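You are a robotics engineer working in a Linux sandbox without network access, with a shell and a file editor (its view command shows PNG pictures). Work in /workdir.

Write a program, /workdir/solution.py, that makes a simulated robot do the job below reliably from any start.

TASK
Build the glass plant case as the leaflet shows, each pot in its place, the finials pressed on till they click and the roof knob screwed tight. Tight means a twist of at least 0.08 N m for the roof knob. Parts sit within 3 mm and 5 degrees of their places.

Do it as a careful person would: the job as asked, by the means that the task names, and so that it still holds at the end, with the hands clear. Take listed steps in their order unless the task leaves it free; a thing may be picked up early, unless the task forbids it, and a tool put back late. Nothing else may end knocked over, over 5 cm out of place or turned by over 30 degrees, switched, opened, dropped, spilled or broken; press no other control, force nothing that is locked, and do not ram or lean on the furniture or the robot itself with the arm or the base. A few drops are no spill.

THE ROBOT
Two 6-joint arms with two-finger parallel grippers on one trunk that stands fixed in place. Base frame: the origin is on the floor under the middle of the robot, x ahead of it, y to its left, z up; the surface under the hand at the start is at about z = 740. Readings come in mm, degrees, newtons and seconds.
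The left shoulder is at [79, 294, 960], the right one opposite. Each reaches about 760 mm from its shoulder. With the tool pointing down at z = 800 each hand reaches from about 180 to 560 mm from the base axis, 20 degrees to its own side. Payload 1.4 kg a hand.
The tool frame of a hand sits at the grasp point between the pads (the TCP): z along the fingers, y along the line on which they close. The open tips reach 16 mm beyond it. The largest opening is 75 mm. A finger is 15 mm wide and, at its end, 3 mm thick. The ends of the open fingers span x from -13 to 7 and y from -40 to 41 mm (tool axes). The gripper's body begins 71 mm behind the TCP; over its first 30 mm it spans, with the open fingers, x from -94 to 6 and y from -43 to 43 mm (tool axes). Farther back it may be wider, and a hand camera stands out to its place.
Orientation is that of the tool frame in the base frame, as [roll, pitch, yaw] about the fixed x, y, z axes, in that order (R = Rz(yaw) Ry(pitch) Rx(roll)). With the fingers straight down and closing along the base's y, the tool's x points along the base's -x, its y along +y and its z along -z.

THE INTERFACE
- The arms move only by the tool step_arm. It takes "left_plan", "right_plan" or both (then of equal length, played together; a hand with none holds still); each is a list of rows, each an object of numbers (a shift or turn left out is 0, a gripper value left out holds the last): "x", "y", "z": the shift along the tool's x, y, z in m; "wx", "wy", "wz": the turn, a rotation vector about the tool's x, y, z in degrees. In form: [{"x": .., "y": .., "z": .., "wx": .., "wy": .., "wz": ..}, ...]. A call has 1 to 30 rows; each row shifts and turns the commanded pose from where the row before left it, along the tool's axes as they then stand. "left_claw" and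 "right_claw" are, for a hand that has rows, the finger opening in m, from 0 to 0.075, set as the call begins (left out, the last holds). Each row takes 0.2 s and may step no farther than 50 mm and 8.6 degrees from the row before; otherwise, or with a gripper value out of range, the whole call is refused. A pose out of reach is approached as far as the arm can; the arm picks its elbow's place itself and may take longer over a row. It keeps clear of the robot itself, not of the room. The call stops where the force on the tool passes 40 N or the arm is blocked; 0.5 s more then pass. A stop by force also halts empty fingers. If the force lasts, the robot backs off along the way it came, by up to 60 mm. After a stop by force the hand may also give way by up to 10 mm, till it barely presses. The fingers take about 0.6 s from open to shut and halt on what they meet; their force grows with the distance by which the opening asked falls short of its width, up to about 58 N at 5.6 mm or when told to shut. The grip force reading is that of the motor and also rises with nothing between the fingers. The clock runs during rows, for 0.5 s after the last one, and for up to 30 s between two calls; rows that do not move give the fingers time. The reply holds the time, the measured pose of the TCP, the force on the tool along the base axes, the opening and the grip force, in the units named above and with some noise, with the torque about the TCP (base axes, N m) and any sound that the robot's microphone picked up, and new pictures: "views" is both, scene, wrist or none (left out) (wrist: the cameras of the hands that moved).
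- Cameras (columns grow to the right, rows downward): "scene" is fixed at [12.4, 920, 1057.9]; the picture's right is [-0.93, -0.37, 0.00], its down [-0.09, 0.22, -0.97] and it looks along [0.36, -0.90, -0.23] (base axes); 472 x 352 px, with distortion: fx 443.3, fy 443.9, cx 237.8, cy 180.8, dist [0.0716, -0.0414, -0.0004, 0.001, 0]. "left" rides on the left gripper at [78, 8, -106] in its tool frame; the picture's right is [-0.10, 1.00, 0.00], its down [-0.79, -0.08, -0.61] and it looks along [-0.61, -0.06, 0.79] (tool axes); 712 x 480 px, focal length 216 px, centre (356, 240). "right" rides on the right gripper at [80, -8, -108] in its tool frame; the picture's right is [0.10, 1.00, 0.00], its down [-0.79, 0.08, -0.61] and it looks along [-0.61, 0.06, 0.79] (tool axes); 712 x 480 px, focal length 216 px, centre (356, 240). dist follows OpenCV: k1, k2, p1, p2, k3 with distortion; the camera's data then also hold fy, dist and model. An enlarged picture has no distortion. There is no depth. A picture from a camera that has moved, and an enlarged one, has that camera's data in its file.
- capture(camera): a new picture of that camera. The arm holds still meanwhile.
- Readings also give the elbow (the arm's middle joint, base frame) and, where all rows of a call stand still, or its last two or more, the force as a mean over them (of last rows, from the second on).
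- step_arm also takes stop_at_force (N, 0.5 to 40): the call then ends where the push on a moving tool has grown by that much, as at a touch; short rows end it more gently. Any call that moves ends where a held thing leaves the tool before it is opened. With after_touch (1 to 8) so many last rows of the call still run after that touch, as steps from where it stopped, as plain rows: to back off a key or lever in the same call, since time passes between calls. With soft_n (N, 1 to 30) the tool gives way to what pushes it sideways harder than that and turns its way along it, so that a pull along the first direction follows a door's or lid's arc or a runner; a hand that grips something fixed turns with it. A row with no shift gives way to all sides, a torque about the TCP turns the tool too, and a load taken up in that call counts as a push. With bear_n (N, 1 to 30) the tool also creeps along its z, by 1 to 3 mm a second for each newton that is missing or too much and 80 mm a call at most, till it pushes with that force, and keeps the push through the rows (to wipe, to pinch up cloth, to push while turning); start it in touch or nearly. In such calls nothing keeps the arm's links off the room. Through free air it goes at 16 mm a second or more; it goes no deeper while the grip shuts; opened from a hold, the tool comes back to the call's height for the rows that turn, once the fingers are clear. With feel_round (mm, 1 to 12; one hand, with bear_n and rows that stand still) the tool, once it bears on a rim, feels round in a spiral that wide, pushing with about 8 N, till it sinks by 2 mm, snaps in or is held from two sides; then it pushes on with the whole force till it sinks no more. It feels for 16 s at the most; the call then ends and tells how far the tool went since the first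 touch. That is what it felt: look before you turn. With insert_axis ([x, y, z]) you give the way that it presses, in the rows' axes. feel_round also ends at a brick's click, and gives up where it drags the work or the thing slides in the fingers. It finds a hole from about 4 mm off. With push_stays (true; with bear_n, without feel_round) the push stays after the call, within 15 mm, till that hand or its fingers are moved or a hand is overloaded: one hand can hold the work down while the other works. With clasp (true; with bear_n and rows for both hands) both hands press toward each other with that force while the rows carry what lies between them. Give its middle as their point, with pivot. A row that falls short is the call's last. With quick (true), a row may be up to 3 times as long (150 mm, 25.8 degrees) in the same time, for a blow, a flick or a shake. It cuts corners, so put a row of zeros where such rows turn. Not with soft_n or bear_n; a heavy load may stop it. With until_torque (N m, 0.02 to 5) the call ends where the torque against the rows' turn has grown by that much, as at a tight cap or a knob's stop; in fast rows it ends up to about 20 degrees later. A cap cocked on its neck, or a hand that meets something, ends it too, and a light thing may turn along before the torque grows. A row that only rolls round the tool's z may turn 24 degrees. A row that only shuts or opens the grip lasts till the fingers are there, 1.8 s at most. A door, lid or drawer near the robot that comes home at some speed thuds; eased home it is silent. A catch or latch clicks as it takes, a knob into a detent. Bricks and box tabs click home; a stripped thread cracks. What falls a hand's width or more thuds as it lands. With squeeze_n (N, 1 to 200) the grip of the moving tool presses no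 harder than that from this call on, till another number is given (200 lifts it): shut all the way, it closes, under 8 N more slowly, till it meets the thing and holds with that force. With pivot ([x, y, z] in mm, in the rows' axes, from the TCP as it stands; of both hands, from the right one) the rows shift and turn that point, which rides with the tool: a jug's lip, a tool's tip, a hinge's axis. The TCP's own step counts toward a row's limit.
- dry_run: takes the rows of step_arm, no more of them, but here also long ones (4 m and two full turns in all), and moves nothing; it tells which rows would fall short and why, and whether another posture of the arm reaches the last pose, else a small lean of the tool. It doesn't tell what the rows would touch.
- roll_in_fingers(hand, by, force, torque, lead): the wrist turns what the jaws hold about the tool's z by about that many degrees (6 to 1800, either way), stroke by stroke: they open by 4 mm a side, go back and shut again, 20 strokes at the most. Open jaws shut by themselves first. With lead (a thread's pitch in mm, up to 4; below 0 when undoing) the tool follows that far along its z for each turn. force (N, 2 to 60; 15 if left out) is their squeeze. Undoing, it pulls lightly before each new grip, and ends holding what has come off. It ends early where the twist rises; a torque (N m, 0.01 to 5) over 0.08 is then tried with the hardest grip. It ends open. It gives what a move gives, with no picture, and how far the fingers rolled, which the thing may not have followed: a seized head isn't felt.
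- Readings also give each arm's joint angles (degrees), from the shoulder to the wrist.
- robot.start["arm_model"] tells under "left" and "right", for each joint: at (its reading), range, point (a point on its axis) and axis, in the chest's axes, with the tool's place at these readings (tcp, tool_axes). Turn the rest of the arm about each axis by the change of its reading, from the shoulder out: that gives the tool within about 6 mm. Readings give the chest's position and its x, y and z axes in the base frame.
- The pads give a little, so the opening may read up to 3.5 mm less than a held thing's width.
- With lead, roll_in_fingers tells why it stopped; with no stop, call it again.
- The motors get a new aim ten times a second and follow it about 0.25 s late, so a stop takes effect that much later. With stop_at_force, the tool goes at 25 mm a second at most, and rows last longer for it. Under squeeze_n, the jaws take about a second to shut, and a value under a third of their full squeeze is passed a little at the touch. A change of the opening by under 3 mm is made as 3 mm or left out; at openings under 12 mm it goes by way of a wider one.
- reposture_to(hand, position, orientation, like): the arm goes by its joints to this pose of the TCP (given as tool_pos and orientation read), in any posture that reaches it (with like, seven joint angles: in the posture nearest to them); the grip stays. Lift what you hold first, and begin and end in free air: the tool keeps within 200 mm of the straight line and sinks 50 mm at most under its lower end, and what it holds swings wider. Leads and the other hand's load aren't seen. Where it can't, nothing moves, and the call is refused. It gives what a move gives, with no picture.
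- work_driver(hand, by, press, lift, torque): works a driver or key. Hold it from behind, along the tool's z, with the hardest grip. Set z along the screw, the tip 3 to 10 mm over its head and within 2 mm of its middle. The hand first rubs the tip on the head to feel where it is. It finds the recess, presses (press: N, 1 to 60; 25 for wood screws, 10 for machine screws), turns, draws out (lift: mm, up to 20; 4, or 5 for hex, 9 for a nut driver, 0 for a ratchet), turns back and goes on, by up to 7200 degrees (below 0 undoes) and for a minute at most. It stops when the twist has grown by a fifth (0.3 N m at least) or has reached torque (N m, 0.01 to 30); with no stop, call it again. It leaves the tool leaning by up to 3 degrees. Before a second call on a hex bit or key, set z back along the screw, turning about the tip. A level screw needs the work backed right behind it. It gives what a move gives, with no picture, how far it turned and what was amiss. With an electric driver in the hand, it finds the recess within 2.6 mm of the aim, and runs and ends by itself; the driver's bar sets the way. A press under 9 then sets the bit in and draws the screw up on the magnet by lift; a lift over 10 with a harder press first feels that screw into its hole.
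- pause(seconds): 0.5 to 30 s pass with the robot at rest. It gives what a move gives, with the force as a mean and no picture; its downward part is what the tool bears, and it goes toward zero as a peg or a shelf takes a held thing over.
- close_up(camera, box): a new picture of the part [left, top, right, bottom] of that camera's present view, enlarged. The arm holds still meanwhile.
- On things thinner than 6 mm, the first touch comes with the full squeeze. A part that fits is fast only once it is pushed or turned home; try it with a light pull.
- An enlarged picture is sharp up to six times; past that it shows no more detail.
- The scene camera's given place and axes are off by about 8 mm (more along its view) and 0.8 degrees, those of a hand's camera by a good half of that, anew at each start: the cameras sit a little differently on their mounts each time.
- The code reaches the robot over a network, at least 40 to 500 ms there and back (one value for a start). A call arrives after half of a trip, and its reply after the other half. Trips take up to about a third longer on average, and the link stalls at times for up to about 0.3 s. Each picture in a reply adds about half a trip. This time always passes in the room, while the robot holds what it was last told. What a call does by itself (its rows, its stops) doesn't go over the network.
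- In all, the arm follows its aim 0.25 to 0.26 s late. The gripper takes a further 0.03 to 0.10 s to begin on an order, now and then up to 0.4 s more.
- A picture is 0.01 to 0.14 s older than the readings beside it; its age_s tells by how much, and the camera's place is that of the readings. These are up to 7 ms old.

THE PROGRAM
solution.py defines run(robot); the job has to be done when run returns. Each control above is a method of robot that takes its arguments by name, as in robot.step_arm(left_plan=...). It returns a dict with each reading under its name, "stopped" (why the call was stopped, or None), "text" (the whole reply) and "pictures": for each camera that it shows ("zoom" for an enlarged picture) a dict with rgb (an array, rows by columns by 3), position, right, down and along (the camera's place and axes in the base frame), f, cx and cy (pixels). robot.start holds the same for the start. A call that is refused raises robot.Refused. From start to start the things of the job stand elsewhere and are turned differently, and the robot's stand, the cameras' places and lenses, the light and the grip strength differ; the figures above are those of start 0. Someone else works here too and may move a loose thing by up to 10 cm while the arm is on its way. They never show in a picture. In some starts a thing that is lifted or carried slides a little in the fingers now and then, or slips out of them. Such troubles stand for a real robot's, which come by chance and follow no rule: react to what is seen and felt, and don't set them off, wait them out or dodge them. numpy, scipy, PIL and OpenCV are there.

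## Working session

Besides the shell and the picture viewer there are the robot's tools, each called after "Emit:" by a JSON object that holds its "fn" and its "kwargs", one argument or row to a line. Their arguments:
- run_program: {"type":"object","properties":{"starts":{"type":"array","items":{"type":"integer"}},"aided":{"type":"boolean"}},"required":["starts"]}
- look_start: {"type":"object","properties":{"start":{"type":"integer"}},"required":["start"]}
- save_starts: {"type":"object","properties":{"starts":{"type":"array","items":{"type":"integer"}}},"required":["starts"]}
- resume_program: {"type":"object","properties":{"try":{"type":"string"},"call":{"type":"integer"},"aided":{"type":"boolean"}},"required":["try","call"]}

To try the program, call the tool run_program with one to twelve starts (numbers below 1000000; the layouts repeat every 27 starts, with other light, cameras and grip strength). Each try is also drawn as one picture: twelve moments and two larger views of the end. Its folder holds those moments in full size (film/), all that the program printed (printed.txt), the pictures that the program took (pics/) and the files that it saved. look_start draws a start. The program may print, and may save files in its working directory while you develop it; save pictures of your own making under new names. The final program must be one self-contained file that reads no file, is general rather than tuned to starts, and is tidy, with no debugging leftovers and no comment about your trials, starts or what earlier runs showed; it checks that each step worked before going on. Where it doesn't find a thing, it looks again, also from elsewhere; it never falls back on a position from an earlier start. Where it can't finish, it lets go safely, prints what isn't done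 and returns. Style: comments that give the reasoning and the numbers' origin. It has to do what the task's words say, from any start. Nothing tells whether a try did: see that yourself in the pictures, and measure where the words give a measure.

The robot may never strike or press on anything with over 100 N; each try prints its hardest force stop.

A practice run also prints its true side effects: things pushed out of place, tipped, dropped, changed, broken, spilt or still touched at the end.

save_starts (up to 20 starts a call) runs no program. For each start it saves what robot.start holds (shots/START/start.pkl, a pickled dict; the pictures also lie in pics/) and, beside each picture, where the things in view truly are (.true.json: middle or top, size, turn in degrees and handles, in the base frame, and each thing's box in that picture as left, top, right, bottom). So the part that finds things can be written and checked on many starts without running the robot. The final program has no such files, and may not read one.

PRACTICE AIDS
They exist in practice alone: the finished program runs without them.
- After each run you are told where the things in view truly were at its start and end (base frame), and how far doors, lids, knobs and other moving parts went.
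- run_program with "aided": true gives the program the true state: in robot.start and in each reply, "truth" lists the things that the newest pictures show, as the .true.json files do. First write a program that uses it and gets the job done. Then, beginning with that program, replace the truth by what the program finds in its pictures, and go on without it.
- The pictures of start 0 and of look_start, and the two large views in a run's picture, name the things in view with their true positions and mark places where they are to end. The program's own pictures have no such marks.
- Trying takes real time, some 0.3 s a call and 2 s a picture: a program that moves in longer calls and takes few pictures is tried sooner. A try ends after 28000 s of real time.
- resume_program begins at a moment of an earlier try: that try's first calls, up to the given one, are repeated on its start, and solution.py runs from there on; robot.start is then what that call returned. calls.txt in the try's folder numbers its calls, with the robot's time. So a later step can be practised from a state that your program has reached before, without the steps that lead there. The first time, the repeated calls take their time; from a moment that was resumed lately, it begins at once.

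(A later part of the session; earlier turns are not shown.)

```bash
cd /workdir; cat dev/src/80_job.py
```

```text
# ---------------------------------------------------------------------------------------------
# The job, in the leaflet's order
# ---------------------------------------------------------------------------------------------

class Job(Hands):
    def __init__(self, robot):
        super().__init__(robot)
        self.leg = None  # the latest one
        self.waiting = []  # parts for which room is being made
        self.front = 1  # which of the plinth's long sides faces the robot

    @contextlib.contextmanager
    def optional(self):
        """For what only makes the job easier: trouble just ends it, unless a hand is left loaded."""
        try:
            yield
        except Trouble:
            if any(map(self.carried, self.arms)):
                raise

    def make_room(self, thing):
        """Sees to it that a hand can get at a part: puts its neighbours aside, or draws it in."""
        near = sorted((other for other in self.loose() if other not in self.waiting + [thing]),
                      key=lambda other: norm(other.middle - thing.middle))[:4]
        choices = [others for count in (0, 1, 2) for others in itertools.combinations(near, count)]
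        small = thing.shape.radius < 45 and not self.frame.base
        for rake, others in itertools.product((False, True) if small else (False,), choices):
            solids = self.solids([thing, *others] + [self.frame] * rake)
            if self.rake_way(thing, solids) if rake else self.takeable(thing, solids):
                break
        else:
            return
        kept_clear, waiting = self.kept_clear, self.waiting
        try:
            self.waiting = waiting + [thing]
            self.kept_clear = kept_clear + [block(235, 110, 0, 50, -105) @ shift(*-thing.pose[:2, 3], -TABLE)]
            for other in others:
                self.carry(other, None)
            if rake:
                self.rake(thing)
        finally:
            self.kept_clear, self.waiting = kept_clear, waiting

    def rake(self, thing):
        frame = self.frame
        self.look_again(thing)
        way = self.rake_way(thing, self.solids([thing, frame]))
        if way:
            self.carry(frame, way[0])
            near = way[1] @ inverse(way[0].pose) @ frame.pose
            self.drag(frame, frame, self.slide_leg(frame, frame, near, self.solids([thing, frame]))[1])
            thing.put(shift(*raked(thing, frame.pose) - thing.middle) @ thing.pose)
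            self.carry(frame, None)
            self.look_again(thing)

    def fetch(self, thing, seat, detour, failed):
        """Looks once more where a part is, and picks it up for its next leg."""
        if thing.lost:
            self.locate(thing)
        for _ in range(3):
            self.make_room(thing)
            leg = self.plan(thing, seat, detour, failed)
            like = leg.arm.joints_for(thing.pose @ leg.grip @ shift(z=-100))
            if not self.look_again(thing.base or thing, leg.arm, like):
                break
        self.leg = leg
        self.take(thing, leg)

    def recover(self, thing, troubles):
        """After trouble with a part: gets the hand into free air and finds out how things stand."""
        leg = self.leg
        if thing.base in self.arms and leg.arm.slipped:
            thing.put(thing.pose)
            self.withdraw(leg.arm, thing.kind.back, leg.opening, 1)
            self.locate(thing, [leg.seat])
        elif thing.base in self.arms:
            if leg.seat.base:
                depth = leg.seat.entry + 12 - self.height(thing, leg.seat.pose)
                if depth > 3 and norm(thing.pose[:2, 3] - leg.seat.pose[:2, 3]) < 20:
                    leg.arm.slide(raised(leg.arm.pose, depth), stride=15)
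                self.look_again(leg.seat.base)
        elif thing.base and troubles > 1:
            self.look_again(thing.base)
            self.locate(thing, [leg.seat] if leg else [])

    def carry(self, thing, seat):
        """Brings a part to its seat, by as many legs as it takes; with no seat, out of the way."""
        self.leg = self.leg if thing.base in self.arms else None
        legs, failed, upset = 0, [], False
        while legs < 7:
            try:
                if upset:
                    upset = False
                    self.recover(thing, len(failed))
                detour = DETOUR * (1 + legs)
                if thing.base in self.arms:
                    self.leg = self.plan(thing, seat, detour, failed, self.leg)
                else:
                    self.fetch(thing, seat, detour, failed)
                if thing.base in self.arms:
                    self.set_down(thing, self.leg)
                    if self.leg.seat is seat or not seat:
                        return
                legs += 1
            except Trouble:
                failed, upset = failed + [self.leg], True
                if len(failed) > 5:
                    raise
        raise Trouble("the %s could not be brought to its place" % thing.name)

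    def clear_way(self, thing, goal, stuck):
        """Puts aside what is in a thing's way. What cannot be moved is added to `stuck`."""
        for other in self.in_the_way(thing, goal):
            if other not in stuck:
                try:
                    self.plan(other, None)
                except Trouble:
                    stuck.append(other)
                    return False
                self.carry(other, None)
        return True

    def drag(self, thing, handle, leg):
        """Slides a thing over the table to the leg's seat, by a handle that is part of it."""
        arm = leg.arm
        local = self.grasp(handle, leg) @ inverse(handle.pose) @ thing.pose
        try:
            tool = leg.seat.pose @ inverse(local)
            arm.slide(tool, stride=16)
            # The soft arm trails by the friction's pull, which is made up for.
            arm.slide(shift(*np.clip(tool[:2, 3] - arm.pose[:2, 3], -25, 25)) @ arm.aimed, stride=10)
        finally:
            thing.lay(arm.pose @ local)
            arm.held_width = 0.0
            self.let_go(arm, handle)
        self.look_again(thing, arm)

    def reserve(self, site):
        """Keeps what is put aside from where the plinth and the rack will go."""
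        self.kept_clear = self.swept(self.plinth, site) + self.swept(self.rack, self.rack_site())
        self.coming = block(104, 79, 0, 190)[None] @ inverse(site)

    def site_plinth(self):
        plinth, stuck = self.plinth, [self.rack, self.stand, self.easel]
        for _ in range(8):
            leg = self.best_site(stuck)
            if not leg:
                break
            self.reserve(leg.seat.pose)
            with self.optional():
                if self.clear_way(plinth, leg.seat.pose, stuck) and not self.look_again(plinth, leg.arm):
                    self.drag(plinth, plinth, leg)
        self.reserve(plinth.pose)
        self.front = 1 if plinth.pose[0, 1] > 0 else -1

    def site_rack(self):
        """Pulls the rack by its first pane as far as is needed, and takes it back by the last."""
        rack = self.rack
        for _ in range(4):
            site, panes = self.rack_site(), self.family(rack)[1:]
            if gap(site, rack.pose)[0] < 1:
                return
            with self.optional():
                self.clear_way(rack, site, [self.plinth, self.stand, self.easel])
                if not self.look_again(rack):
                    pane = min(panes, key=lambda pane: pane.local[1, 3])
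                    cost, leg = self.slide_leg(rack, pane, site, self.solids([rack, *panes]))
                    if np.isfinite(cost):
                        self.rack_home = rack.pose if self.rack_home is None else self.rack_home
                        self.drag(rack, pane, leg)

    def gather(self):
        """Moves the parts that the case would shut in, or that lie out of reach, while there is
        room and the frame is at hand."""
        for thing in (self.frame, self.knob, *self.finials, self.roof):
            with self.optional():
                if thing.lost:
                    self.locate(thing)
                later = np.concatenate([self.solids(self.loose() + self.posts + self.panes), self.coming])
                if not self.takeable(thing, later):
                    self.carry(thing, None)

    def plant(self, colour):
        """The leaflet shows the case with a long side to the front, which is the one nearer to the
        robot: orange and blue stand at the back, orange and yellow on the left."""
        x, y = {"orange": (-36, 22), "blue": (36, 22), "yellow": (-36, -22), "white": (36, -22)}[colour]
        seat = Seat(shift(self.front * x, self.front * y, 6), self.plinth, 14, 1.0, 6)
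        pot = next(pot for pot in self.pots if colour in pot.name)
        if not self.takeable(pot, self.solids(self.loose())):
            self.site_rack()
        self.carry(pot, seat)

    def fit_next(self, things, seats):
        """Takes the part that is easiest to get at to the hardest of the free seats."""
        loose = [thing for thing in things if thing.base is not self.plinth]
        thing = min(loose, key=lambda thing: min(norm(thing.middle - (*arm.kin.base, TABLE)) for arm in self.arms))
        seat = self.hardest(thing.kind, seats)
        self.carry(thing, seat)
        return thing, seat

    def fit_pane(self, pane):
        self.site_rack()
        self.carry(pane, self.hardest(pane.kind, self.grooves[pane.kind]))

    def fit_finial(self):
        """The leaning hand that brings a finial is too soft to press it home, so it is gripped
        anew from above."""
        finial, pin = self.fit_next(self.finials, self.pins)
        failed = []
        while not self.leg.arm.clicked:
            if len(failed) > 3:
                raise Trouble("a finial did not click")
            self.leg = self.plan(finial, pin, np.inf, failed)
            failed.append(self.leg)
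            try:
                self.press_on(finial, self.leg)
            except Trouble:
                self.look_again(self.plinth)
                self.locate(finial, [pin])
                if not finial.base:
                    self.carry(finial, pin)

    def fit_knob(self):
        seat = self.seats[KNOB]
        for last_chance in (False, False, True):
            if not self.knob.base:
                self.carry(self.knob, seat)
            try:
                return self.screw_on(self.knob)
            except Trouble:
                if last_chance:
                    raise
                self.look_again(self.plinth)
                self.locate(self.knob, [seat])

    def stand_down(self):
        """Puts down what a hand still holds, and takes both hands clear."""
        for arm in sorted(self.arms, key=lambda arm: arm.parked):
            held = self.carried(arm)
            with contextlib.suppress(Trouble):
                if held:
                    self.carry(held, None)
            with contextlib.suppress(Trouble):
                if self.carried(arm):
                    self.abandon(arm, held)
                self.park(arm)

    def abandon(self, arm, thing):
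        """Lowers a part that nothing will take till it rests on what is below, and leaves it there."""
        arm.slide(raised(arm.pose, TABLE - apply(thing.pose, thing.shape.hull)[:, 2].min() - 5), stop_at_force=8)
        thing.put(thing.pose)
        self.let_go(arm, thing)

    def steps(self):
        yield "finding the parts", self.survey
        yield "bringing the plinth within reach", self.site_plinth
        yield "the grid", functools.partial(self.carry, self.grid, self.seats[GRID])
        for colour in POT_COLOURS:
            yield "the %s pot" % colour, functools.partial(self.plant, colour)
        yield "the posts", self.gather
        for _ in range(4):
            yield "the posts", functools.partial(self.fit_next, self.posts, self.sockets)
        for pane in self.panes[::-1]:  # the nearest is the handle by which the rack is moved
            yield "the panes", functools.partial(self.fit_pane, pane)
        yield "the frame", self.gather
        yield "the frame", functools.partial(self.carry, self.frame, self.seats[FRAME])
        for _ in range(4):
            yield "the finials", self.fit_finial
        yield "the roof", functools.partial(self.carry, self.roof, self.seats[ROOF])
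        yield "the knob", self.fit_knob


def run(robot):
    job = Job(robot)
    steps = list(job.steps())
    try:
        while steps:
            steps[0][1]()
            del steps[0]
    except (Trouble, robot.Refused) as trouble:
        print("Stopped, because %s. Not done: %s." % (trouble, ", ".join(dict(steps))))
    job.stand_down()
```

```bash
cd /workdir; cat dev/src/50_arm.py dev/src/60_bench.py
```

```text
# ---------------------------------------------------------------------------------------------
# Moving and looking with one arm
# ---------------------------------------------------------------------------------------------

class Trouble(Exception):
    """A step did not work out."""


def camera_pose(picture):
    T = shift(*picture["position"])
    axes = np.array([picture["right"], picture["down"], picture["along"]]).T
    T[:3, :3] = Rotation.from_matrix(axes).as_matrix()
    return T


class Arm:
    """Poses given to and by this class are true poses; joint angles are readings."""

    def __init__(self, robot, hand):
        self.robot, self.hand = robot, hand
        self.side = 1 if hand == "left" else -1
        self.kin = Kinematics(robot.start["arm_model"][hand], np.array(robot.start["chest position"]))
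        self.held_width = 0.0  # what the fingers read when they closed on their load
        self.clicked = False
        self.note(robot.start)
        mount = inverse(self.kin.forward(self.q)) @ camera_pose(robot.start["pictures"][hand])
        self.model = ArmModel(self.kin, mount)
        self.aim = self.kin.forward(self.q)  # the commanded pose, in the readings' terms
        self.parked = False

    def note(self, reply):
        read = shift(*reply[self.hand + "_tool_pos"])
        read[:3, :3] = Rotation.from_euler("xyz", reply[self.hand + "_orientation"], degrees=True).as_matrix()
        self.q = self.kin.joints_for(read)
        self.width = reply[self.hand + "_width"]
        self.force = np.array(reply[self.hand + "_ft_force"])
        self.twist = reply[self.hand + "_ft_torque"][2]
        self.clicked |= any(sound in reply["text"] for sound in ("snap", "click"))
        self.reply = reply

    def resync(self):
        """After the robot has changed the command by itself, that is taken to be where the tool is."""
        self.aim = self.kin.forward(self.q)

    @property
    def slipped(self):
        return self.width < max(self.held_width - 5, self.held_width / 2)

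    @property
    def pose(self):
        return self.model.true_pose(self.q)

    def joints_for(self, T):
        return self.model.joints_for(T)

    def play(self, rows, opening=None, **options):
        """Sends rows of (shift in mm, turn in degrees). Says whether the robot stopped them."""
        keys = ("x", "y", "z", "wx", "wy", "wz")
        plan = [dict(zip(keys, map(float, np.multiply(row, [1e-3] * 3 + [1] * 3)))) for row in rows]
        if opening is not None:
            options[self.hand + "_claw"] = float(np.clip(opening, 0, 75)) / 1000
        for first in range(0, len(plan), 30):
            self.note(self.robot.step_arm(**{self.hand + "_plan": plan[first:first + 30]}, **options))
            if self.reply["stopped"]:
                self.resync()
                break
        else:
            self.aim = functools.reduce(np.matmul, from_vector(rows), self.aim)
        if self.slipped:
            raise Trouble("the %s hand lost its load" % self.hand)
        return bool(self.reply["stopped"])

    def follow(self, postures, stride=40.0, wait=0, **options):
        """Passes through these postures, at up to `stride` mm a row, easing in and out, after
        `wait` rows at rest."""
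        corners = np.vstack([self.kin.joints_for(self.aim), postures])
        fine = np.vstack([np.linspace(a, b, 12, endpoint=False) for a, b in zip(corners, corners[1:])]
                         + [corners[-1:]])
        poses = self.kin.forward(fine)
        distance, angle = gap(poses[:-1], poses[1:])
        way = np.r_[0, np.cumsum(np.maximum(distance, 5.5 * angle))] / stride
        count = int(np.ceil(way[-1] + 1.0)) if way[-1] > 0.3 else 1
        speeds = np.minimum(np.minimum(np.arange(count), np.arange(count)[::-1]) / 2 + 0.5, 1)
        marks = np.r_[0, np.cumsum(speeds)] / speeds.sum() * way[-1]
        poses = self.kin.forward(np.transpose([np.interp(marks, way, joint) for joint in fine.T]))
        rows = np.pad(to_vector(inverse(poses[:-1]) @ poses[1:]), ((wait, 1), (0, 0)))
        return self.play(rows, **options)

    @property
    def aimed(self):
        """Where the tool would be if nothing held it back."""
        return self.model.true_pose(self.kin.joints_for(self.aim))

    @property
    def lag(self):
        """How far the tool is held above its command."""
        return self.pose[2, 3] - self.aimed[2, 3]

    def slide(self, *goals, stride=25.0, **options):
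        """Moves the command straight to each goal in turn."""
        poses = [between(A, B, np.linspace(0, 1, 2 + int(gap(A, B)[0] / 12))[1:])
                 for A, B in zip((self.aimed, *goals), goals)]
        return self.follow(self.joints_for(np.concatenate(poses)), stride, **options)

    def nudge(self, goal, point, share, down=0.0):
        """Changes the command by a share of what the tool lacks to the goal, turning about a point
        of the tool frame, and takes it `down` besides."""
        here = shift(*place_of(self.pose, point))
        miss = to_vector(inverse(here) @ goal @ inverse(self.pose) @ here)
        return self.slide(raised(here @ from_vector(share * miss) @ inverse(here) @ self.aimed, -down), stride=12)

    def settle(self, goal, points=((0, 0, 0),), within=0.6):
        """Brings some points of the tool frame to where they are at the goal. The joints stick and
        then slip by about a millimetre, so each correction takes only part of the miss."""
        for _ in range(5):
            if norm((apply(goal, points) - apply(self.pose, points)) * [1, 1, 0.5], axis=1).max() < within:
                break
            self.nudge(goal, np.mean(points, 0), 0.7)

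    def set_fingers(self, opening, **options):
        self.play([np.zeros(6)], opening, **options)

    def picture(self, box):
        return self.robot.close_up(camera=self.hand, box=[float(side) for side in box])["pictures"]["zoom"]

    def view(self, point=None, radius=0.0, box=None):
        """A new picture: whole, or enlarged to a box of pixels or to `radius` mm round a point."""
        whole = self.robot.start["pictures"][self.hand]
        size = np.array(whole["rgb"].shape[1::-1], float)
        if point is not None:
            seen = place_of(inverse(self.pose @ self.model.mount()), point)
            depth = max(seen[2], 30)
            half = size / 2 * np.clip(2 * radius * whole["f"] / depth / size[1], 1 / 6, 1)
            middle = np.clip(seen[:2] / depth * whole["f"] + size / 2, half, size - half)
            box = (*(middle - half), *(middle + half))
        picture = self.picture(box or (0, 0, *size))
        return View(picture, self.pose @ self.model.mount(), hand_solids(self.width) @ inverse(self.pose))


# ---------------------------------------------------------------------------------------------
# What stands on the table, and how the arms get about without touching it
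# ---------------------------------------------------------------------------------------------

NOWHERE = shift(z=-2000)  # where a thing is kept while its place is not known


class Thing:
    """A part or a holder. Its pose is kept relative to `base`: a holder, the plinth or an arm."""

    def __init__(self, name, kind, local=NOWHERE, base=None):
        self.name, self.kind, self.shape = name, kind, kind.shape
        self.local, self.base = local, base

    @property
    def pose(self):
        return self.base.pose @ self.local if self.base else self.local

    @property
    def middle(self):
        return place_of(self.pose, self.shape.middle)

    @property
    def lost(self):
        return self.pose[2, 3] < 0

    def put(self, pose, base=None):
        self.base = base
        self.local = inverse(base.pose) @ pose if base else pose

    def lay(self, seen):
        """Notes that it lies on the table, in the stance nearest to how it was seen."""
        stance = min(self.kind.stances, key=lambda stance: abs(lean_of(stance) - lean_of(seen)))
        yaw = bearing(seen[:, 2]) if lean_of(stance) > 45 else yaw_of(seen)
        foot = place_of(seen, self.shape.middle) - place_of(turn(Z_AXIS, yaw) @ stance, self.shape.middle)
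        self.put(flat_pose(foot[0], foot[1], TABLE, yaw) @ stance)


class Bench:
    # The table (set low, since fingertips must come close to it), the arms' platform with their
    # feet and its mast, and a ceiling below what the mast carries.
    FIXED = [box(0, 2000, -2000, 2000, 0, TABLE - 3), box(-300, 176, -420, 420, 780, 850),
             block(55, 55, 850, 1010, 68, 300), block(55, 55, 850, 1010, 68, -300),
             block(50, 50, 850, 2000, -50), block(2000, 2000, 1400, 2000)]
    PACE = np.array([7, 7, 6, 4, 4, 2.5])  # about how many mm the hand moves per degree of a joint

    def __init__(self, robot):
        self.arms = [Arm(robot, "left"), Arm(robot, "right")]
        self.things = []
        self.barred = []  # further room that is kept out of

    def add(self, *details):
        self.things.append(Thing(*details))
        return self.things[-1]

    def carried(self, arm):
        return next((thing for thing in self.things if thing.base is arm), None)

    def family(self, thing):
        return [thing] + [other for other in self.things if other.base is thing]

    def solids(self, without=()):
        things = [thing for thing in self.things if thing not in without and not thing.lost]
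        return np.concatenate([np.array(self.FIXED + self.barred)]
                              + [thing.shape.solids @ inverse(thing.pose) for thing in things])

    def blockers(self, without=()):
        """The solids that may hide one thing behind another."""
        things = [thing for thing in self.things if thing not in without and not thing.lost]
        return np.concatenate([self.FIXED[1:]] + [thing.shape.opaque @ inverse(thing.pose) for thing in things])

    def clearance(self, arm, q, width, solids, load=None):
        """For each posture, the least room between these solids and the hand, the forearm and a
        load (points in the tool frame), or between the hand and its own upper arm."""
        q = np.reshape(q, (-1, 6))
        if len(q) > 60:
            return np.concatenate([self.clearance(arm, some, width, solids, load)
                                   for some in np.array_split(q, 2)])
        spheres = hand_spheres(round(width), tuple(arm.model.given_mount[:3, 3]))
        if load is not None:
            spheres = np.vstack([spheres, np.c_[load, np.zeros(len(load))]])
        centres = apply(arm.model.true_pose(q), spheres[:, :3])
        links, points = arm.kin.links(q + arm.model.joint_errors(q)), arm.kin.points
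        shoulder, elbow, fourth = (place_of(links[j], points[j])[:, None] for j in (1, 2, 3))
        motor = place_of(links[3], points[4] - (46, 0, 0))[:, None]  # that of joint 5 stands out
        forearm = np.hstack([motor, fourth + np.linspace(0, 0.7, 4)[:, None] * (elbow - fourth)])
        along = np.clip(((centres - shoulder) * unit(elbow - shoulder)).sum(-1, keepdims=True), 0, 264)
        own = norm(centres - shoulder - along * unit(elbow - shoulder), axis=-1) - 36
        solids = np.concatenate([solids, [block(70, 70, 850, 1300, 75, -315 * arm.side)]])  # the parked arm
        room = np.minimum(depth_outside(solids, centres), own) - spheres[:, 3]
        return np.minimum(room.min(1), depth_outside(solids, forearm).min(1) - 44)

    @staticmethod
    def stopovers(arm, ends):
        """Postures that a way between two others is likely to need."""
        back = np.array([0, -1, 0, 1, 0, 0])  # this raises the wrist at any reach and keeps its pitch
        sides = []
        for q in ends:
            tool = arm.model.true_pose(q)
            near = arm.joints_for(np.concatenate([raised(tool, [40, 90, 150]), tool @ shift(z=[-50, -100])]))
            sides.append(np.vstack([q + np.outer(range(4, 45, 5), back), near, near + 10 * back, near + 20 * back]))
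        # Turning the hand while it is drawn in or stretched out gets it round things that it can't
        # pass over.
        rng = np.random.default_rng(0)
        first, last = (rng.choice(side, 130) for side in sides)
        middles = first + rng.uniform(0, 1, first.shape) * (last - first)
        middles += rng.uniform(-1, 1, first.shape) * [10, 8, 25, 25, 15, 15]
        return np.clip(np.vstack([*sides, middles]), *(arm.kin.limits + [3, -3]).T)

    def route(self, arm, goal, width):
        """Postures that lead to the goal with room to spare, or None. It is the shortest way in a
        net of stopovers, whose links are only checked when they are about to be used."""
        held = self.carried(arm)
        solids = self.solids([held])
        load = apply(held.local, held.shape.hull) if held else None
        ends = np.array([arm.q, goal])
        room = self.clearance(arm, ends, width, solids, load)
        if room[1] < -2 or arm.kin.slack(goal) < -1:
            return None

        def apart(a, b):
            return norm((a[:, None] - b) * self.PACE, axis=-1)

        def spare(q):
            # A moving arm cuts corners by a centimetre, so the room must grow away from the ends.
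            wanted = np.minimum((room + 0.06 * apart(q, ends)).min(1), 14) - 1
            return self.clearance(arm, q, width, solids, load) - wanted

        @functools.cache
        def spare_between(a, b):
            return spare(np.linspace(nodes[a], nodes[b], 3 + int(lengths[a, b] / 20))).min()

        nodes = self.stopovers(arm, ends)
        nodes = np.vstack([ends, nodes[(arm.kin.slack(nodes) > -5) & (spare(nodes) > -2)]])
        lengths = apart(nodes, nodes)
        for allowance in (0, 5):
            costs = lengths + 25
            for _ in range(400):
                before = dijkstra(costs, indices=1, return_predecessors=True)[1]
                way = [0]
                while way[-1] not in (1, -9999):
                    way.append(before[way[-1]])
                if way[-1] != 1:
                    break
                blocked = [(a, b) for a, b in zip(way, way[1:]) if spare_between(a, b) < -allowance]
                if not blocked:
                    return nodes[way[1:]]
                for a, b in blocked:
                    costs[a, b] = costs[b, a] = np.inf
        return None

    def go(self, arm, *choices, opening=None):
        if gap(arm.pose, arm.aimed)[0] > 6:
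            arm.resync()
        ways = (self.route(arm, arm.joints_for(tool), opening or arm.width) for tool in choices[:6])
        way = next((way for way in ways if way is not None), None)
        if way is None:
            raise Trouble("no free way for the %s arm" % arm.hand)
        arm.parked = False
        if arm.follow(way, 36 if self.carried(arm) else 46, opening=opening):
            raise Trouble("the %s arm was stopped: %s" % (arm.hand, arm.reply["stopped"]))

    def park(self, arm):
        """Out to its own side, where the other arm never comes."""
        if not arm.parked:
            self.go(arm, pointing((225, 510 * arm.side, 1010), 50 * arm.side))
            arm.parked = True

    def travel(self, arm, *choices, opening=None):
        """Goes to the first of these tool poses that there is a way to."""
        for other in self.arms:
            if other is not arm:
                self.park(other)
        self.go(arm, *choices, opening=opening)

    def viewpoints(self, arm, point, distance, without=()):
        """Tool poses that the arm can take with a point about this far off in the clear part of
        its camera's view, the camera's places, and a cost for each."""
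        turned, tilt, side, back = combinations(range(-90, 91, 30), range(-15, 61, 15), (-25, 0, 25),
                                                np.array([1, 1.35, 1.8, 2.4]) * (distance - 120))
        # The point is put 20 degrees off the fingers' line, where they hide least.
        tools = (pointing(point, bearing(point[:2] - arm.kin.base), tilt, side) @ turn(Z_AXIS, -turned)
                 @ shift(0.36 * (back + 108) - 80, 0, -back))
        q = arm.joints_for(tools)
        keep = np.flatnonzero(arm.kin.slack(q) > 4)
        keep = keep[self.clearance(arm, q[keep], arm.width, self.solids([self.carried(arm)])) > 16]
        eyes = place_of(tools[keep], arm.model.given_mount[:3, 3])
        slant = np.degrees(np.arccos(unit(eyes - point)[:, 2]))
        blockers = self.blockers(without)
        blocked = sum(hidden(blockers, point + (9 * a, 9 * b, 0), eyes, 2) for a, b in CORNERS)
        return tools[keep], eyes, norm(eyes - point, axis=1) / distance + (slant / 60) ** 2 + 0.5 * blocked
```

```bash
cd /workdir; cat dev/src/30_parts.py dev/src/35_kinds.py; cat dev/xdev.py; cat dev/cfg.py
```

```text
# ---------------------------------------------------------------------------------------------
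# The parts and the hand. Sizes were measured in close-up pictures. A part's origin is the middle
# of its foot, with z up and x along its long side.
# ---------------------------------------------------------------------------------------------

TABLE = 740.0


class Shape:
    """Edges to see a thing by, and solids to keep clear of; `opaque` are those that hide edges."""

    def __init__(self, edges, solids, turned=None, opaque=None):
        self.edges = np.vstack([np.zeros((0, 6)), *edges])
        self.solids = np.array(solids)
        self.opaque = self.solids if opaque is None else np.reshape(opaque, (-1, PLANES, 4))
        self.turned = turned
        points = np.vstack([self.edges[:, :3], turned.rims[:, :3]]) if turned else self.edges[:, :3]
        low, high = points.min(0), points.max(0)
        self.middle = (low + high) / 2
        self.bounds = box(*np.transpose([low - 1, high + 1]).ravel())
        self.filling = combinations(*(np.linspace(a, b, 2 + int((b - a) / 20)) for a, b in zip(low, high))).T
        self.radius = norm(points - self.middle, axis=1).max()
        self.hull = points[np.unique((points / 8).round(), axis=0, return_index=True)[1]]

    def edges_from(self, eye):
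        """The edges that face the eye. The solids are shrunk, since the edges lie on them."""
        edges = np.vstack([self.edges, self.turned.outline(eye)]) if self.turned else self.edges
        return edges[~hidden(self.opaque, eye, edges[:, :3], -0.12)]


class Group:
    """Several shapes, each at its pose, that are looked for as one."""

    def __init__(self, members):
        self.members = members
        self.opaque = np.concatenate([shape.opaque @ inverse(T) for shape, T in members])

    def edges_from(self, eye):
        edges = np.vstack([moved_edges(T, shape.edges_from(place_of(inverse(T), eye)))
                           for shape, T in self.members])
        return edges[~hidden(self.opaque, eye, edges[:, :3], -0.12)] if self.members[1:] else edges


def slab_edges(half_x, half_y, z0, z1):
    return [rectangle(half_x, half_y, z1), rectangle(half_x, half_y, z0, 8),
            uprights(half_x, half_y, z0, z1)]


SOCKETS = [(80 * a, 55 * b) for a, b in CORNERS]
GRID_HOLES = [(36 * a, 22 * b) for a, b in CORNERS]


def plinth_shape():
    edges = slab_edges(98, 73, 0, 24) + [rectangle(71.2, 46.1, 24), rectangle(71.2, 46.1, 6, 7)]
    edges += [rectangle(6.26, 6.26, 24, 2.5, x, y) for x, y in SOCKETS]
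    return Shape(edges, walls(98, 73, 71.2, 46.1, 0, 24) + [block(98, 73, 0, 6)])


def grid_shape():
    edges = [rectangle(69.5, 44.5, 14), rectangle(69.5, 44.5, 11, 10), rectangle(2.8, 16, 36, 3),
             uprights(2.8, 16, 14, 36)] + [circle(17, 14, 24, x, y) for x, y in GRID_HOLES]
    return Shape(edges, [block(69.5, 44.5, 11, 14), block(2.8, 16, 14, 36)])


def pot_shape():
    """The plant's leaves spread as wide as the rim and hide the inside."""
    body = [cone(14, 0, 17.4, 28.9), cone(19, 28.9, 19, 38.5)]
    return Shape([circle(19, 38.5, 40), circle(16.8, 38.5, 30)], body + [cone(15, 38, 15, 66)],
                 Turned([(0, 0), (12.4, 0), (14, 1.6), (17.4, 28.9), (19, 28.9), (19, 38.5)], 1.6),
                 opaque=body + [cone(17, 44, 14, 56)])


def post_shape():
    edges = [uprights(8, 8, 17, 127), uprights(6, 6, 2, 17, 3), rectangle(6, 6, 0, 3)]
    opaque = [block(4, 4, 17, 127), block(6, 6, 0, 17), cone(2.95, 127, 2.95, 145)]
    for a, b in CORNERS:
        edges += [line((8 * a, 1.95 * b, 17), (8 * a, 1.95 * b, 120), 8),
                  line((1.95 * a, 8 * b, 17), (1.95 * a, 8 * b, 120), 8),
                  rectangle(2.3, 2.3, 127, 1.5, 5.7 * a, 5.7 * b),
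                  line((8 * a, 1.95 * b, 17), (8 * a, 8 * b, 17), 1.5),
                  line((1.95 * a, 8 * b, 17), (8 * a, 8 * b, 17), 1.5)]
        opaque += [box(1.95 * a, 8 * a, 1.95 * b, 8 * b, 17, 120),
                   box(3.4 * a, 8 * a, 3.4 * b, 8 * b, 120, 127)]
    return Shape(edges, [block(8, 8, 0, 127), block(3, 3, 127, 148)],
                 Turned([(2.95, 127), (2.95, 145), (1.2, 148), (0, 148)]), opaque)


def pane_shape(half):
    inner = half - 4.5  # the glass has a red-brown border
    edges = [rectangle(half, 1.5, 108, 3), rectangle(half, 1.5, 0, 6), uprights(half, 1.5, 0, 108),
             uprights(inner, 1.5, 4.5, 103.5, 6)]
    edges += [line((-inner, y, z), (inner, y, z), 6) for y in (1.5, -1.5) for z in (4.5, 103.5)]
    # In the hand a pane is seen edge on, and only its corners tell where it is in its own plane.
    edges += [line((x, -1.4, z), (x, 1.4, z), 0.35) for x in (half, -half) for z in (0, 108)]
    border = [block(half, 1.5, 103.5, 108), block(half, 1.5, 0, 4.5)]
    border += [box(s * half, s * inner, -1.5, 1.5, 0, 108) for s in (1, -1)]
    return Shape(edges, [block(half, 1.5, 0, 108)], opaque=border)


def frame_shape():
    edges = slab_edges(92, 67, 0, 10) + [rectangle(67.9, 42.9, 10), rectangle(67.9, 42.9, 0, 8)]
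    return Shape(edges + [circle(3.5, 10, 12, x, y) for x, y in SOCKETS],
                 walls(92, 67, 67.9, 42.9, 0, 10))


def roof_shape():
    edges = [rectangle(72, 47, 9), rectangle(72, 47, 6, 8), rectangle(63, 38, 9),
             rectangle(10, 10, 61, 2), uprights(10, 10, 47, 61, 2)]
    rim, hub = walls(72, 47, 63, 38, 6, 9), block(10, 10, 45, 61)
    ribs = [bar((64 * a, 39 * b, 9), (8 * a, 8 * b, 47), 1.5) for a, b in CORNERS]
    slopes = np.array([[38, 0, 56, -3090], [-38, 0, 56, -3090], [0, 38, 31, -1870], [0, -38, 31, -1870],
                       [0, 0, -1, 0], [0, 0, 1, -47], [1, 0, 0, -72], [-1, 0, 0, -72],
                       [0, 1, 0, -47], [0, -1, 0, -47]], float)
    glass = solid(slopes / norm(slopes[:, :3], axis=1, keepdims=True))
    return Shape(edges, [block(72, 47, 6, 9), glass, hub, block(3, 3, 61, 71)],
                 Turned([(2.9, 61), (2.9, 70), (1.9, 71), (0, 71)]), rim + ribs + [hub])


def turned_shape(profile):
    solids = [cone(*a, *b) for a, b in zip(profile, profile[1:]) if a[1] < b[1]]
    return Shape([], solids, Turned([(0, 0), *profile, (0, profile[-1][1])], 1.0))


SLOTS = (-54, -18, 18, 54)  # in the rack: two for the short panes, then two for the long ones


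def rack_shape():
    slots = [rectangle(52.5 if y < 0 else 77.5, 2.1, 25, y=y) for y in SLOTS]
    return Shape(slab_edges(86, 70, 0, 25) + slots, [block(86, 70, 0, 25)])


def stand_shape():
    return Shape(slab_edges(90, 30, 0, 22), [block(90, 30, 0, 22)])


def easel_shape():
    """The leaflet's board, which leans back by 30 degrees."""
    edges = [line((0, -210, 3), (0, 210, 3), 14)] + [line((0, y, 3), (75, y, 133)) for y in (210, -210)]
    body = solid([[-0.866, 0, 0.5, -1.5], [0, 1, 0, -210], [0, -1, 0, -210], [0, 0, 1, -265],
                  [1, 0, 0, -190], [0, 0, -1, 0]])
    return Shape(edges, [body])


# Cross-sections of a finger from its tip back: z, x of its back, thickness. Its front is at x = 6.3.
FINGER = np.array([(15.5, -6, 2.8), (-12, -28, 7.6), (-42, -58, 20), (-62, -90, 30), (-73, -90, 30)])


def finger_shape(width):
    """The fingers' edges that the hand's own camera sees, in the tool frame."""
    edges = np.vstack([line((6.2, 2.66, 14.7), (6.2, 7.52, -12.2), 1.7),
                       line((6.2, 7.52, -12.2), (6.2, 20.06, -42), 2.5),
                       line((6.2, 0.05, 14.7), (-5.8, 0.05, 15), 1.3),
                       line((-5.8, 0.05, 15), (-28, 0.38, -12), 2.5),
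                       line((6.2, 0.3, 14.7), (6.2, 2.6, 14.7), 0.7)])
    edges[:, 1] += width / 2
    return Shape([edges, edges * [1, -1, 1, 1, -1, 1]], [], opaque=[])


def hand_solids(width):
    """What the hand hides from its own camera."""
    solids = [box(-94, 8, -50, 50, -101, -71), block(30, 30, -200, -100, x=-44)]
    for (z0, x0, u0), (z1, x1, u1) in zip(FINGER, FINGER[1:]):
        back, thick = (x1 - x0) / (z1 - z0), (u1 - u0) / (z1 - z0)
        for s in (1, -1):
            planes = np.array([[1, 0, 0, -6.3], [-1, 0, back, x0 - back * z0], [0, -s, 0, width / 2],
                               [0, s, -thick, thick * z0 - u0 - width / 2], [0, 0, 1, -z0], [0, 0, -1, z1]])
            solids.append(solid(planes / norm(planes[:, :3], axis=1, keepdims=True)))
    return np.array(solids)


@functools.cache
def hand_spheres(width, camera):
    """Rows (x, y, z, radius) that fill the fingers, the gripper's body, the wrist and the camera.
    They grow away from the fingertips, by what a turn of 2 degrees would move them."""
    rows, z = [], 14.0
    while z > -70:
        back, thick = (np.interp(-z, -FINGER[:, 0], FINGER[:, k]) for k in (1, 2))
        r = thick / 2
        for x in np.linspace(6.3 - r, back + r, int((6.3 - back) / max(1.5 * r, 3)) + 1):
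            rows += [(x, s * (width / 2 + r), z, r) for s in (1, -1)]
        z -= max(1.4 * r, 3)
    rows += [(x, y, -86, 16) for x in np.linspace(-80, -8, 5) for y in np.linspace(-40, 40, 5)]
    rows += [(-88, y, -60, 12) for y in (-30, -10, 10, 30)]  # the fingers' heels
    rows += [(-44, 0, z, 36) for z in (-120, -150, -180)] + [(-85, 0, -135, 25)]
    rows += [(camera[0] + 6, camera[1], camera[2] - 8, 16)]
    rows = np.array(rows + [(x, camera[1], -125, 10) for x in (0, 18, 36, 54)])
    rows[:, 3] += 0.035 * np.hypot(rows[:, 0], rows[:, 2] - 10)
    return rows


def pinches(point, below, tilts, headings=(0,)):
    """Tool poses that pinch a point, with the lowest corner of the fingertips `below` mm under it."""
    heading, tilt = combinations(headings, tilts)
    t = np.radians(tilt)
    return pointing(point, heading, tilt, back=15.5 - (below - 6.2 * np.abs(np.sin(t))) / np.cos(t))


class Kind:
    """How things of one shape are found and held.

    fold:    how many times the shape repeats round its z
    width:   what is between the fingers
    back:    from how far off the fingers come, to start clear of it
    grips:   tool poses in its frame with which it can be set in its place
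    rough:   further grips, only good for bringing it to a better spot or, if askew, for turning it
    stances: how it may lie on the table, the usual way first
    """

    def __init__(self, shape, fold, width=0, back=0, grips=(), rough=(), stances=(np.eye(4),), brass=False):
        self.shape, self.fold, self.width, self.back = shape, fold, width, back
        self.spins = turn(Z_AXIS, np.arange(fold) * 360 / fold)
        self.exact = sum(map(len, grips))
        self.grips = np.concatenate([np.zeros((0, 4, 4)), *grips, *rough])
        self.openings = max(width, 6) + np.where(np.arange(len(self.grips)) < self.exact, 14, 28)
        self.askew = np.abs(np.abs(self.grips[:, 2, 1]) - 0.55) < 0.3
        self.stances, self.brass = stances, brass

    @property
    def sparse(self):
        """The same with fewer ways to hold it, for quick estimates."""
        other = copy.copy(self)
        other.spins, other.grips = thinned(self.spins, 12), self.grips[:self.exact]
        other.askew = self.askew[:self.exact]
        return other


def lying(shape, radius):
    """The stance of a thing on its side, with its top towards +x."""
    return shift(-shape.middle[2], 0, radius) @ turn(Y_AXIS, 90)


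def finial_kind():
    """A finial lies on its side and ends upright, so the hand's two tilts add up to a right angle.
    It is held at the top of its collar, which keeps the fingertips off the frame."""
    shape = turned_shape([(7.3, 0), (7.3, 12.9), (4.5, 16), (6.4, 20.1), (6.2, 21.7), (1, 29)])
    stance = lying(shape, 7.3)
    collar, middle = apply(stance, [(0, 0, 11.5), (0, 0, 7)])
    grips = [pinches(collar, 5.3, (0, -15, -31)), pinches(collar, 5.3, (45, 50), (180,))]
    tilts = (-30, -15, 0, 20, 35, 46, 52)
    rough = [pinches(middle, 5, tilts, np.add.outer((0, 180), (0, 25, -25, 50, -50)).ravel())]
    # End on, the pads must cover its point with their lowest corner.
    rough += [turn(Z_AXIS, heading) @ shift(x=0.08 * np.array(tilts)) @ pinches((0, 0, 7.3), 5.5, tilts)
              for heading in (72, 90, 108, 252, 270, 288)]
    grips, rough = ([inverse(stance) @ grip for grip in some] for some in (grips, rough))
    grips.append(pinches((0, 0, 10), 6.5, (-15, 0, 15, 30)))
    return Kind(shape, 24, 14.6, 30, grips, rough, (stance, np.eye(4)), brass=True)


TILTS = (-30, -15, 0, 15, 30, 44)  # beyond these, the camera or the wrist would touch the table
PLINTH = Kind(plinth_shape(), 2, 26.9, 24,
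              [pinches((x, 59.5, 17), 7, TILTS[1:5], (0, 180)) for x in range(-56, 57, 14)]
              + [pinches((84.5, y, 17), 7, TILTS[1:5], (90, 270)) for y in range(-32, 33, 16)])
GRID = Kind(grid_shape(), 2, 5.6, 30, [pinches((0, y, 27), 10, np.arange(-30, 46, 7.5), (90,)) for y in (0, -6)])
POT = Kind(pot_shape(), 24, 38, 52, [pinches((0, 0, 33.5), 7, (-15, 0, 15, 30))],
           [pinches((0, 0, 33.5), 8, (40, 48, 54, 59))])
# With its camera over a post the hand could not see the post's foot, so it leans little that way.
POST = Kind(post_shape(), 4, 16, 62, [pointing((0, 0, 112), 0, (-12, 0, 12, 24, 36, 46, 56))])
# A pane is held deep, since the arm can't point down far out when it is high up. At other tilts
# than these, the fingers or the camera would meet a post.
LONG_PANE = Kind(pane_shape(75.5), 2, 3, 62, [pointing((-4, 0, 74), 0, (13, 19, 25, 30))])
SHORT_PANE = Kind(pane_shape(50.5), 2, 3, 62, [pointing((-4, 0, 74), 0, (23, 27))])
FRAME = Kind(frame_shape(), 2, 24.1, 22,
             [pinches((0, 55, 5), 3.5, TILTS, (0, 180)), pinches((80, 0, 5), 3.5, TILTS, (90, 270))])
ROOF = Kind(roof_shape(), 2, 20, 34, [pinches((0, 0, 55), 6, TILTS, (0, 90))],
            [pinches((0, 0, 55), 6, (52, 58, 63), (0, 45, 90, 135))])
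FINIAL = finial_kind()
KNOB = Kind(turned_shape([(7, 0), (7, 9.3), (13, 13.4), (13, 22.3), (11.5, 24.6), (1, 29.4)]), 24, 26, 32,
            [pinches((0, 0, 18), 8, (15, 30, 40))], [pinches((0, 0, 18), 8, (0, 47, 52, 55))], brass=True)
STAND, RACK = Kind(stand_shape(), 2), Kind(rack_shape(), 1)
EASEL = Kind(easel_shape(), 1)

# Shares of red, green and blue in the pictures.
BRASS = (0.51, 0.37, 0.12)
POT_COLOURS = {"orange": (0.58, 0.28, 0.14), "blue": (0.19, 0.32, 0.49),
               "yellow": (0.50, 0.39, 0.11), "white": (0.35, 0.34, 0.31)}


# ======================= development harness (never in the final file) =======================
import pickle,time,os,traceback,json
np.set_printoptions(precision=2,suppress=True,linewidth=200)
CFG=json.load(open('/workdir/dev/cfg.json'))
T0=time.time(); LOGF=open('trace.txt','w'); PICS=[0]
def log(*a): print('[%d %.0fs]'%(Proxy.calls,time.time()-T0),*a,file=LOGF,flush=True)
class Proxy:
    calls=0
    def __init__(s,robot,start): s.robot,s.start,s.Refused=robot,start,robot.Refused
    def __getattr__(s,name):
        f=getattr(s.robot,name)
        def call(**k):
            r=f(**k); Proxy.calls+=1; Proxy.last=r
            extra=[l for l in r['text'].split('\n') if not l.startswith(('left_','right_','clock','chest','left joints','right joints','stops so far'))] if name!='close_up' else []
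            if r.get('stopped') or extra: log('  !',name,r.get('stopped'),extra)
            return r
        return call
def state(job):
    ref=lambda b:None if b is None else ('arm',job.arms.index(b)) if b in job.arms else ('thing',job.things.index(b))
    return dict(things=[(t.name,t.local,ref(t.base)) for t in job.things],arms=[(a.model.errors,a.aim,a.q,a.width,a.parked) for a in job.arms],
        attrs={k:v for k,v in vars(job).items() if k in('mat','barred','kept_clear','coming','front','rack_home')},start=job.arms[0].robot.start,calls=Proxy.calls)
def restore(job,st):
    for t,(n,l,b) in zip(job.things,st['things']): t.name,t.local,t.base=n,l,(None if b is None else (job.arms if b[0]=='arm' else job.things)[b[1]])
    for a,v in zip(job.arms,st['arms']): a.model.errors,a.aim,a.q,a.width,a.parked=v
    vars(job).update(st['attrs'])
def drawn(view,shape,T):
    img=np.ascontiguousarray(view.rgb[:,:,::-1]); E=visible_edges(shape,T,view)
    if len(E):
        px,n,_=edge_slopes(view,T,E); o,f=view.edge_offsets(px,n,2)
        for (u,v),ok in zip(px,f&(abs(o)<1.1)): cv2.circle(img,(int(round(u*8)),int(round(v*8))),7,(255,0,255) if ok else (255,255,0),-1,cv2.LINE_AA,3)
    return img
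_fit=fit_pose; WHO=['']
def fit_pose(shape,guess,doubt,views,rough=True):
    f=_fit(shape,guess,doubt,views,rough)
    if WHO[0]:
        PICS[0]+=1; d=shift(*guess[:3,3]); d=to_vector(inverse(d)@f.pose@inverse(guess)@d)
        log('   fit#%d'%PICS[0],WHO[0],'sh %.2f n %d su %.1f'%(f.share,f.count,f.surprise),'d',d,'sd',f.spread)
        cv2.imwrite('f%03d.jpg'%PICS[0],np.hstack([drawn(v,shape,f.pose) for v in views]))
        if CFG.get('keep'): pickle.dump((guess,doubt,[(v.rgb,v.f,v.centre,v.pose,v.blockers) for v in views],WHO[0],f.pose),open('f%03d.pkl'%PICS[0],'wb'))
    return f
def wrap(cls,name,before=None,after=None):
    f=getattr(cls,name)
    def g(self,*a,**k):
        if before: before(self,*a,**k)
        try: r=f(self,*a,**k)
        finally:
            if name=='see': WHO[0]=''
        if after: after(self,r,*a,**k)
        return r
    setattr(cls,name,g)
def _leg(s,l,t=None,*a,**k):
    if l is None: return log(' no leg')
    t=t if isinstance(t,Thing) else s.plinth; A=t.pose@l.grip; B=l.seat.pose@l.spin@l.grip
    log(' leg',t.name,l.arm.hand,'from',A[:3,3].round(),'lean %.0f'%(180-lean_of(A)),'to',B[:3,3].round(),'lean %.0f'%(180-lean_of(B)),l.seat.base.name if l.seat.base else 'table')
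wrap(Job,'plan',after=_leg); wrap(Job,'best_site',after=_leg)
wrap(Job,'see',before=lambda s,things,*a,**k:WHO.__setitem__(0,things[0].name+('(held)' if things[0].base in s.arms else '')))
wrap(Job,'lower',after=lambda s,h,arm,*a:log('  lowered h %.1f lag %.1f'%(h,arm.lag),'F',arm.force))
wrap(Job,'look_at',after=lambda s,v,p,*a,**k:log('  look',np.round(p)))
wrap(Job,'find',after=lambda s,r,things,*a:log(' find',things[0].name,r,*[np.round(t.middle[:2]) for t in things]))
wrap(Job,'judge',after=lambda s,r,t,g,views,*a:len(views)==1 and r[0]>.3 and log('    judge',t.name,'%.2f'%r[0],r[1][:3,3],r[2]))
_tr=Trouble.__init__
class Halt(Exception): pass
NTR=[0]; JOB=[None]
def _trouble(s,*a):
    log('  TROUBLE',*a); _tr(s,*a); NTR[0]+='no hand can' not in a[0]
    pickle.dump(state(JOB[0]),open('tr%04d.pkl'%Proxy.calls,'wb'))
    if NTR[0]>=CFG.get('halt',999): raise Halt(*a)
Trouble.__init__=_trouble
def _play(a,r,rows,opening=None,**k):
    if CFG.get('moves'): log('      mv',len(rows),'at',a.pose[:3,3],'lag',a.pose[:3,3]-a.aimed[:3,3],'rot %.1f'%gap(a.pose,a.aimed)[1],'F',a.force,'w',a.width)
wrap(Arm,'play',after=_play)
def run(robot):
    st=pickle.load(open(CFG['ck'],'rb')) if CFG.get('ck') and robot.start['clock']>0 else None

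    log('begin',time.strftime('%H:%M:%S'))
    job=JOB[0]=Job(Proxy(robot,st['start'] if st else robot.start)); first=0
    if st: restore(job,st); Proxy.calls=st['calls']; first=st['step']
    try:
        for i,(name,step) in enumerate(list(job.steps())+[('end',lambda:None)]):
            if i<first: continue
            pickle.dump(dict(state(job),step=i),open('ck%02d.pkl'%i,'wb')); log('STEP',i,name)
            if i>=CFG.get('until',99): break
            if CFG.get('extra') and i==CFG.get('extra_at',first): exec(open(CFG['extra']).read(),dict(globals(),job=job)); break
            step()
        print('reached step',i,'calls',Proxy.calls,'real %.0f'%(time.time()-T0),'cpu %.0f'%time.process_time())
    except Exception: print('step',i,name,'call',Proxy.calls,traceback.format_exc()[-700:])
"""python3 dev/cfg.py key=value ... : writes cfg.json and builds the dev program. ck=RUN:STEP resumes"""
import sys,json,subprocess,pickle,glob
c={}
for a in sys.argv[1:]:
    k,v=a.split('=')
    if k=='ck':
        r,s=v.split(':'); d=glob.glob(f'/workdir/runs/{r}*')[0]; v=f'{d}/ck{int(s):02d}.pkl'; print('try',d.split('/')[-1],'call',pickle.load(open(v,'rb'))['calls'])
    c[k]=int(v) if v.isdigit() else v
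json.dump(c,open('/workdir/dev/cfg.json','w')); subprocess.run(['python3','/workdir/dev/build.py','/workdir/dev/xdev.py'],check=True)
```

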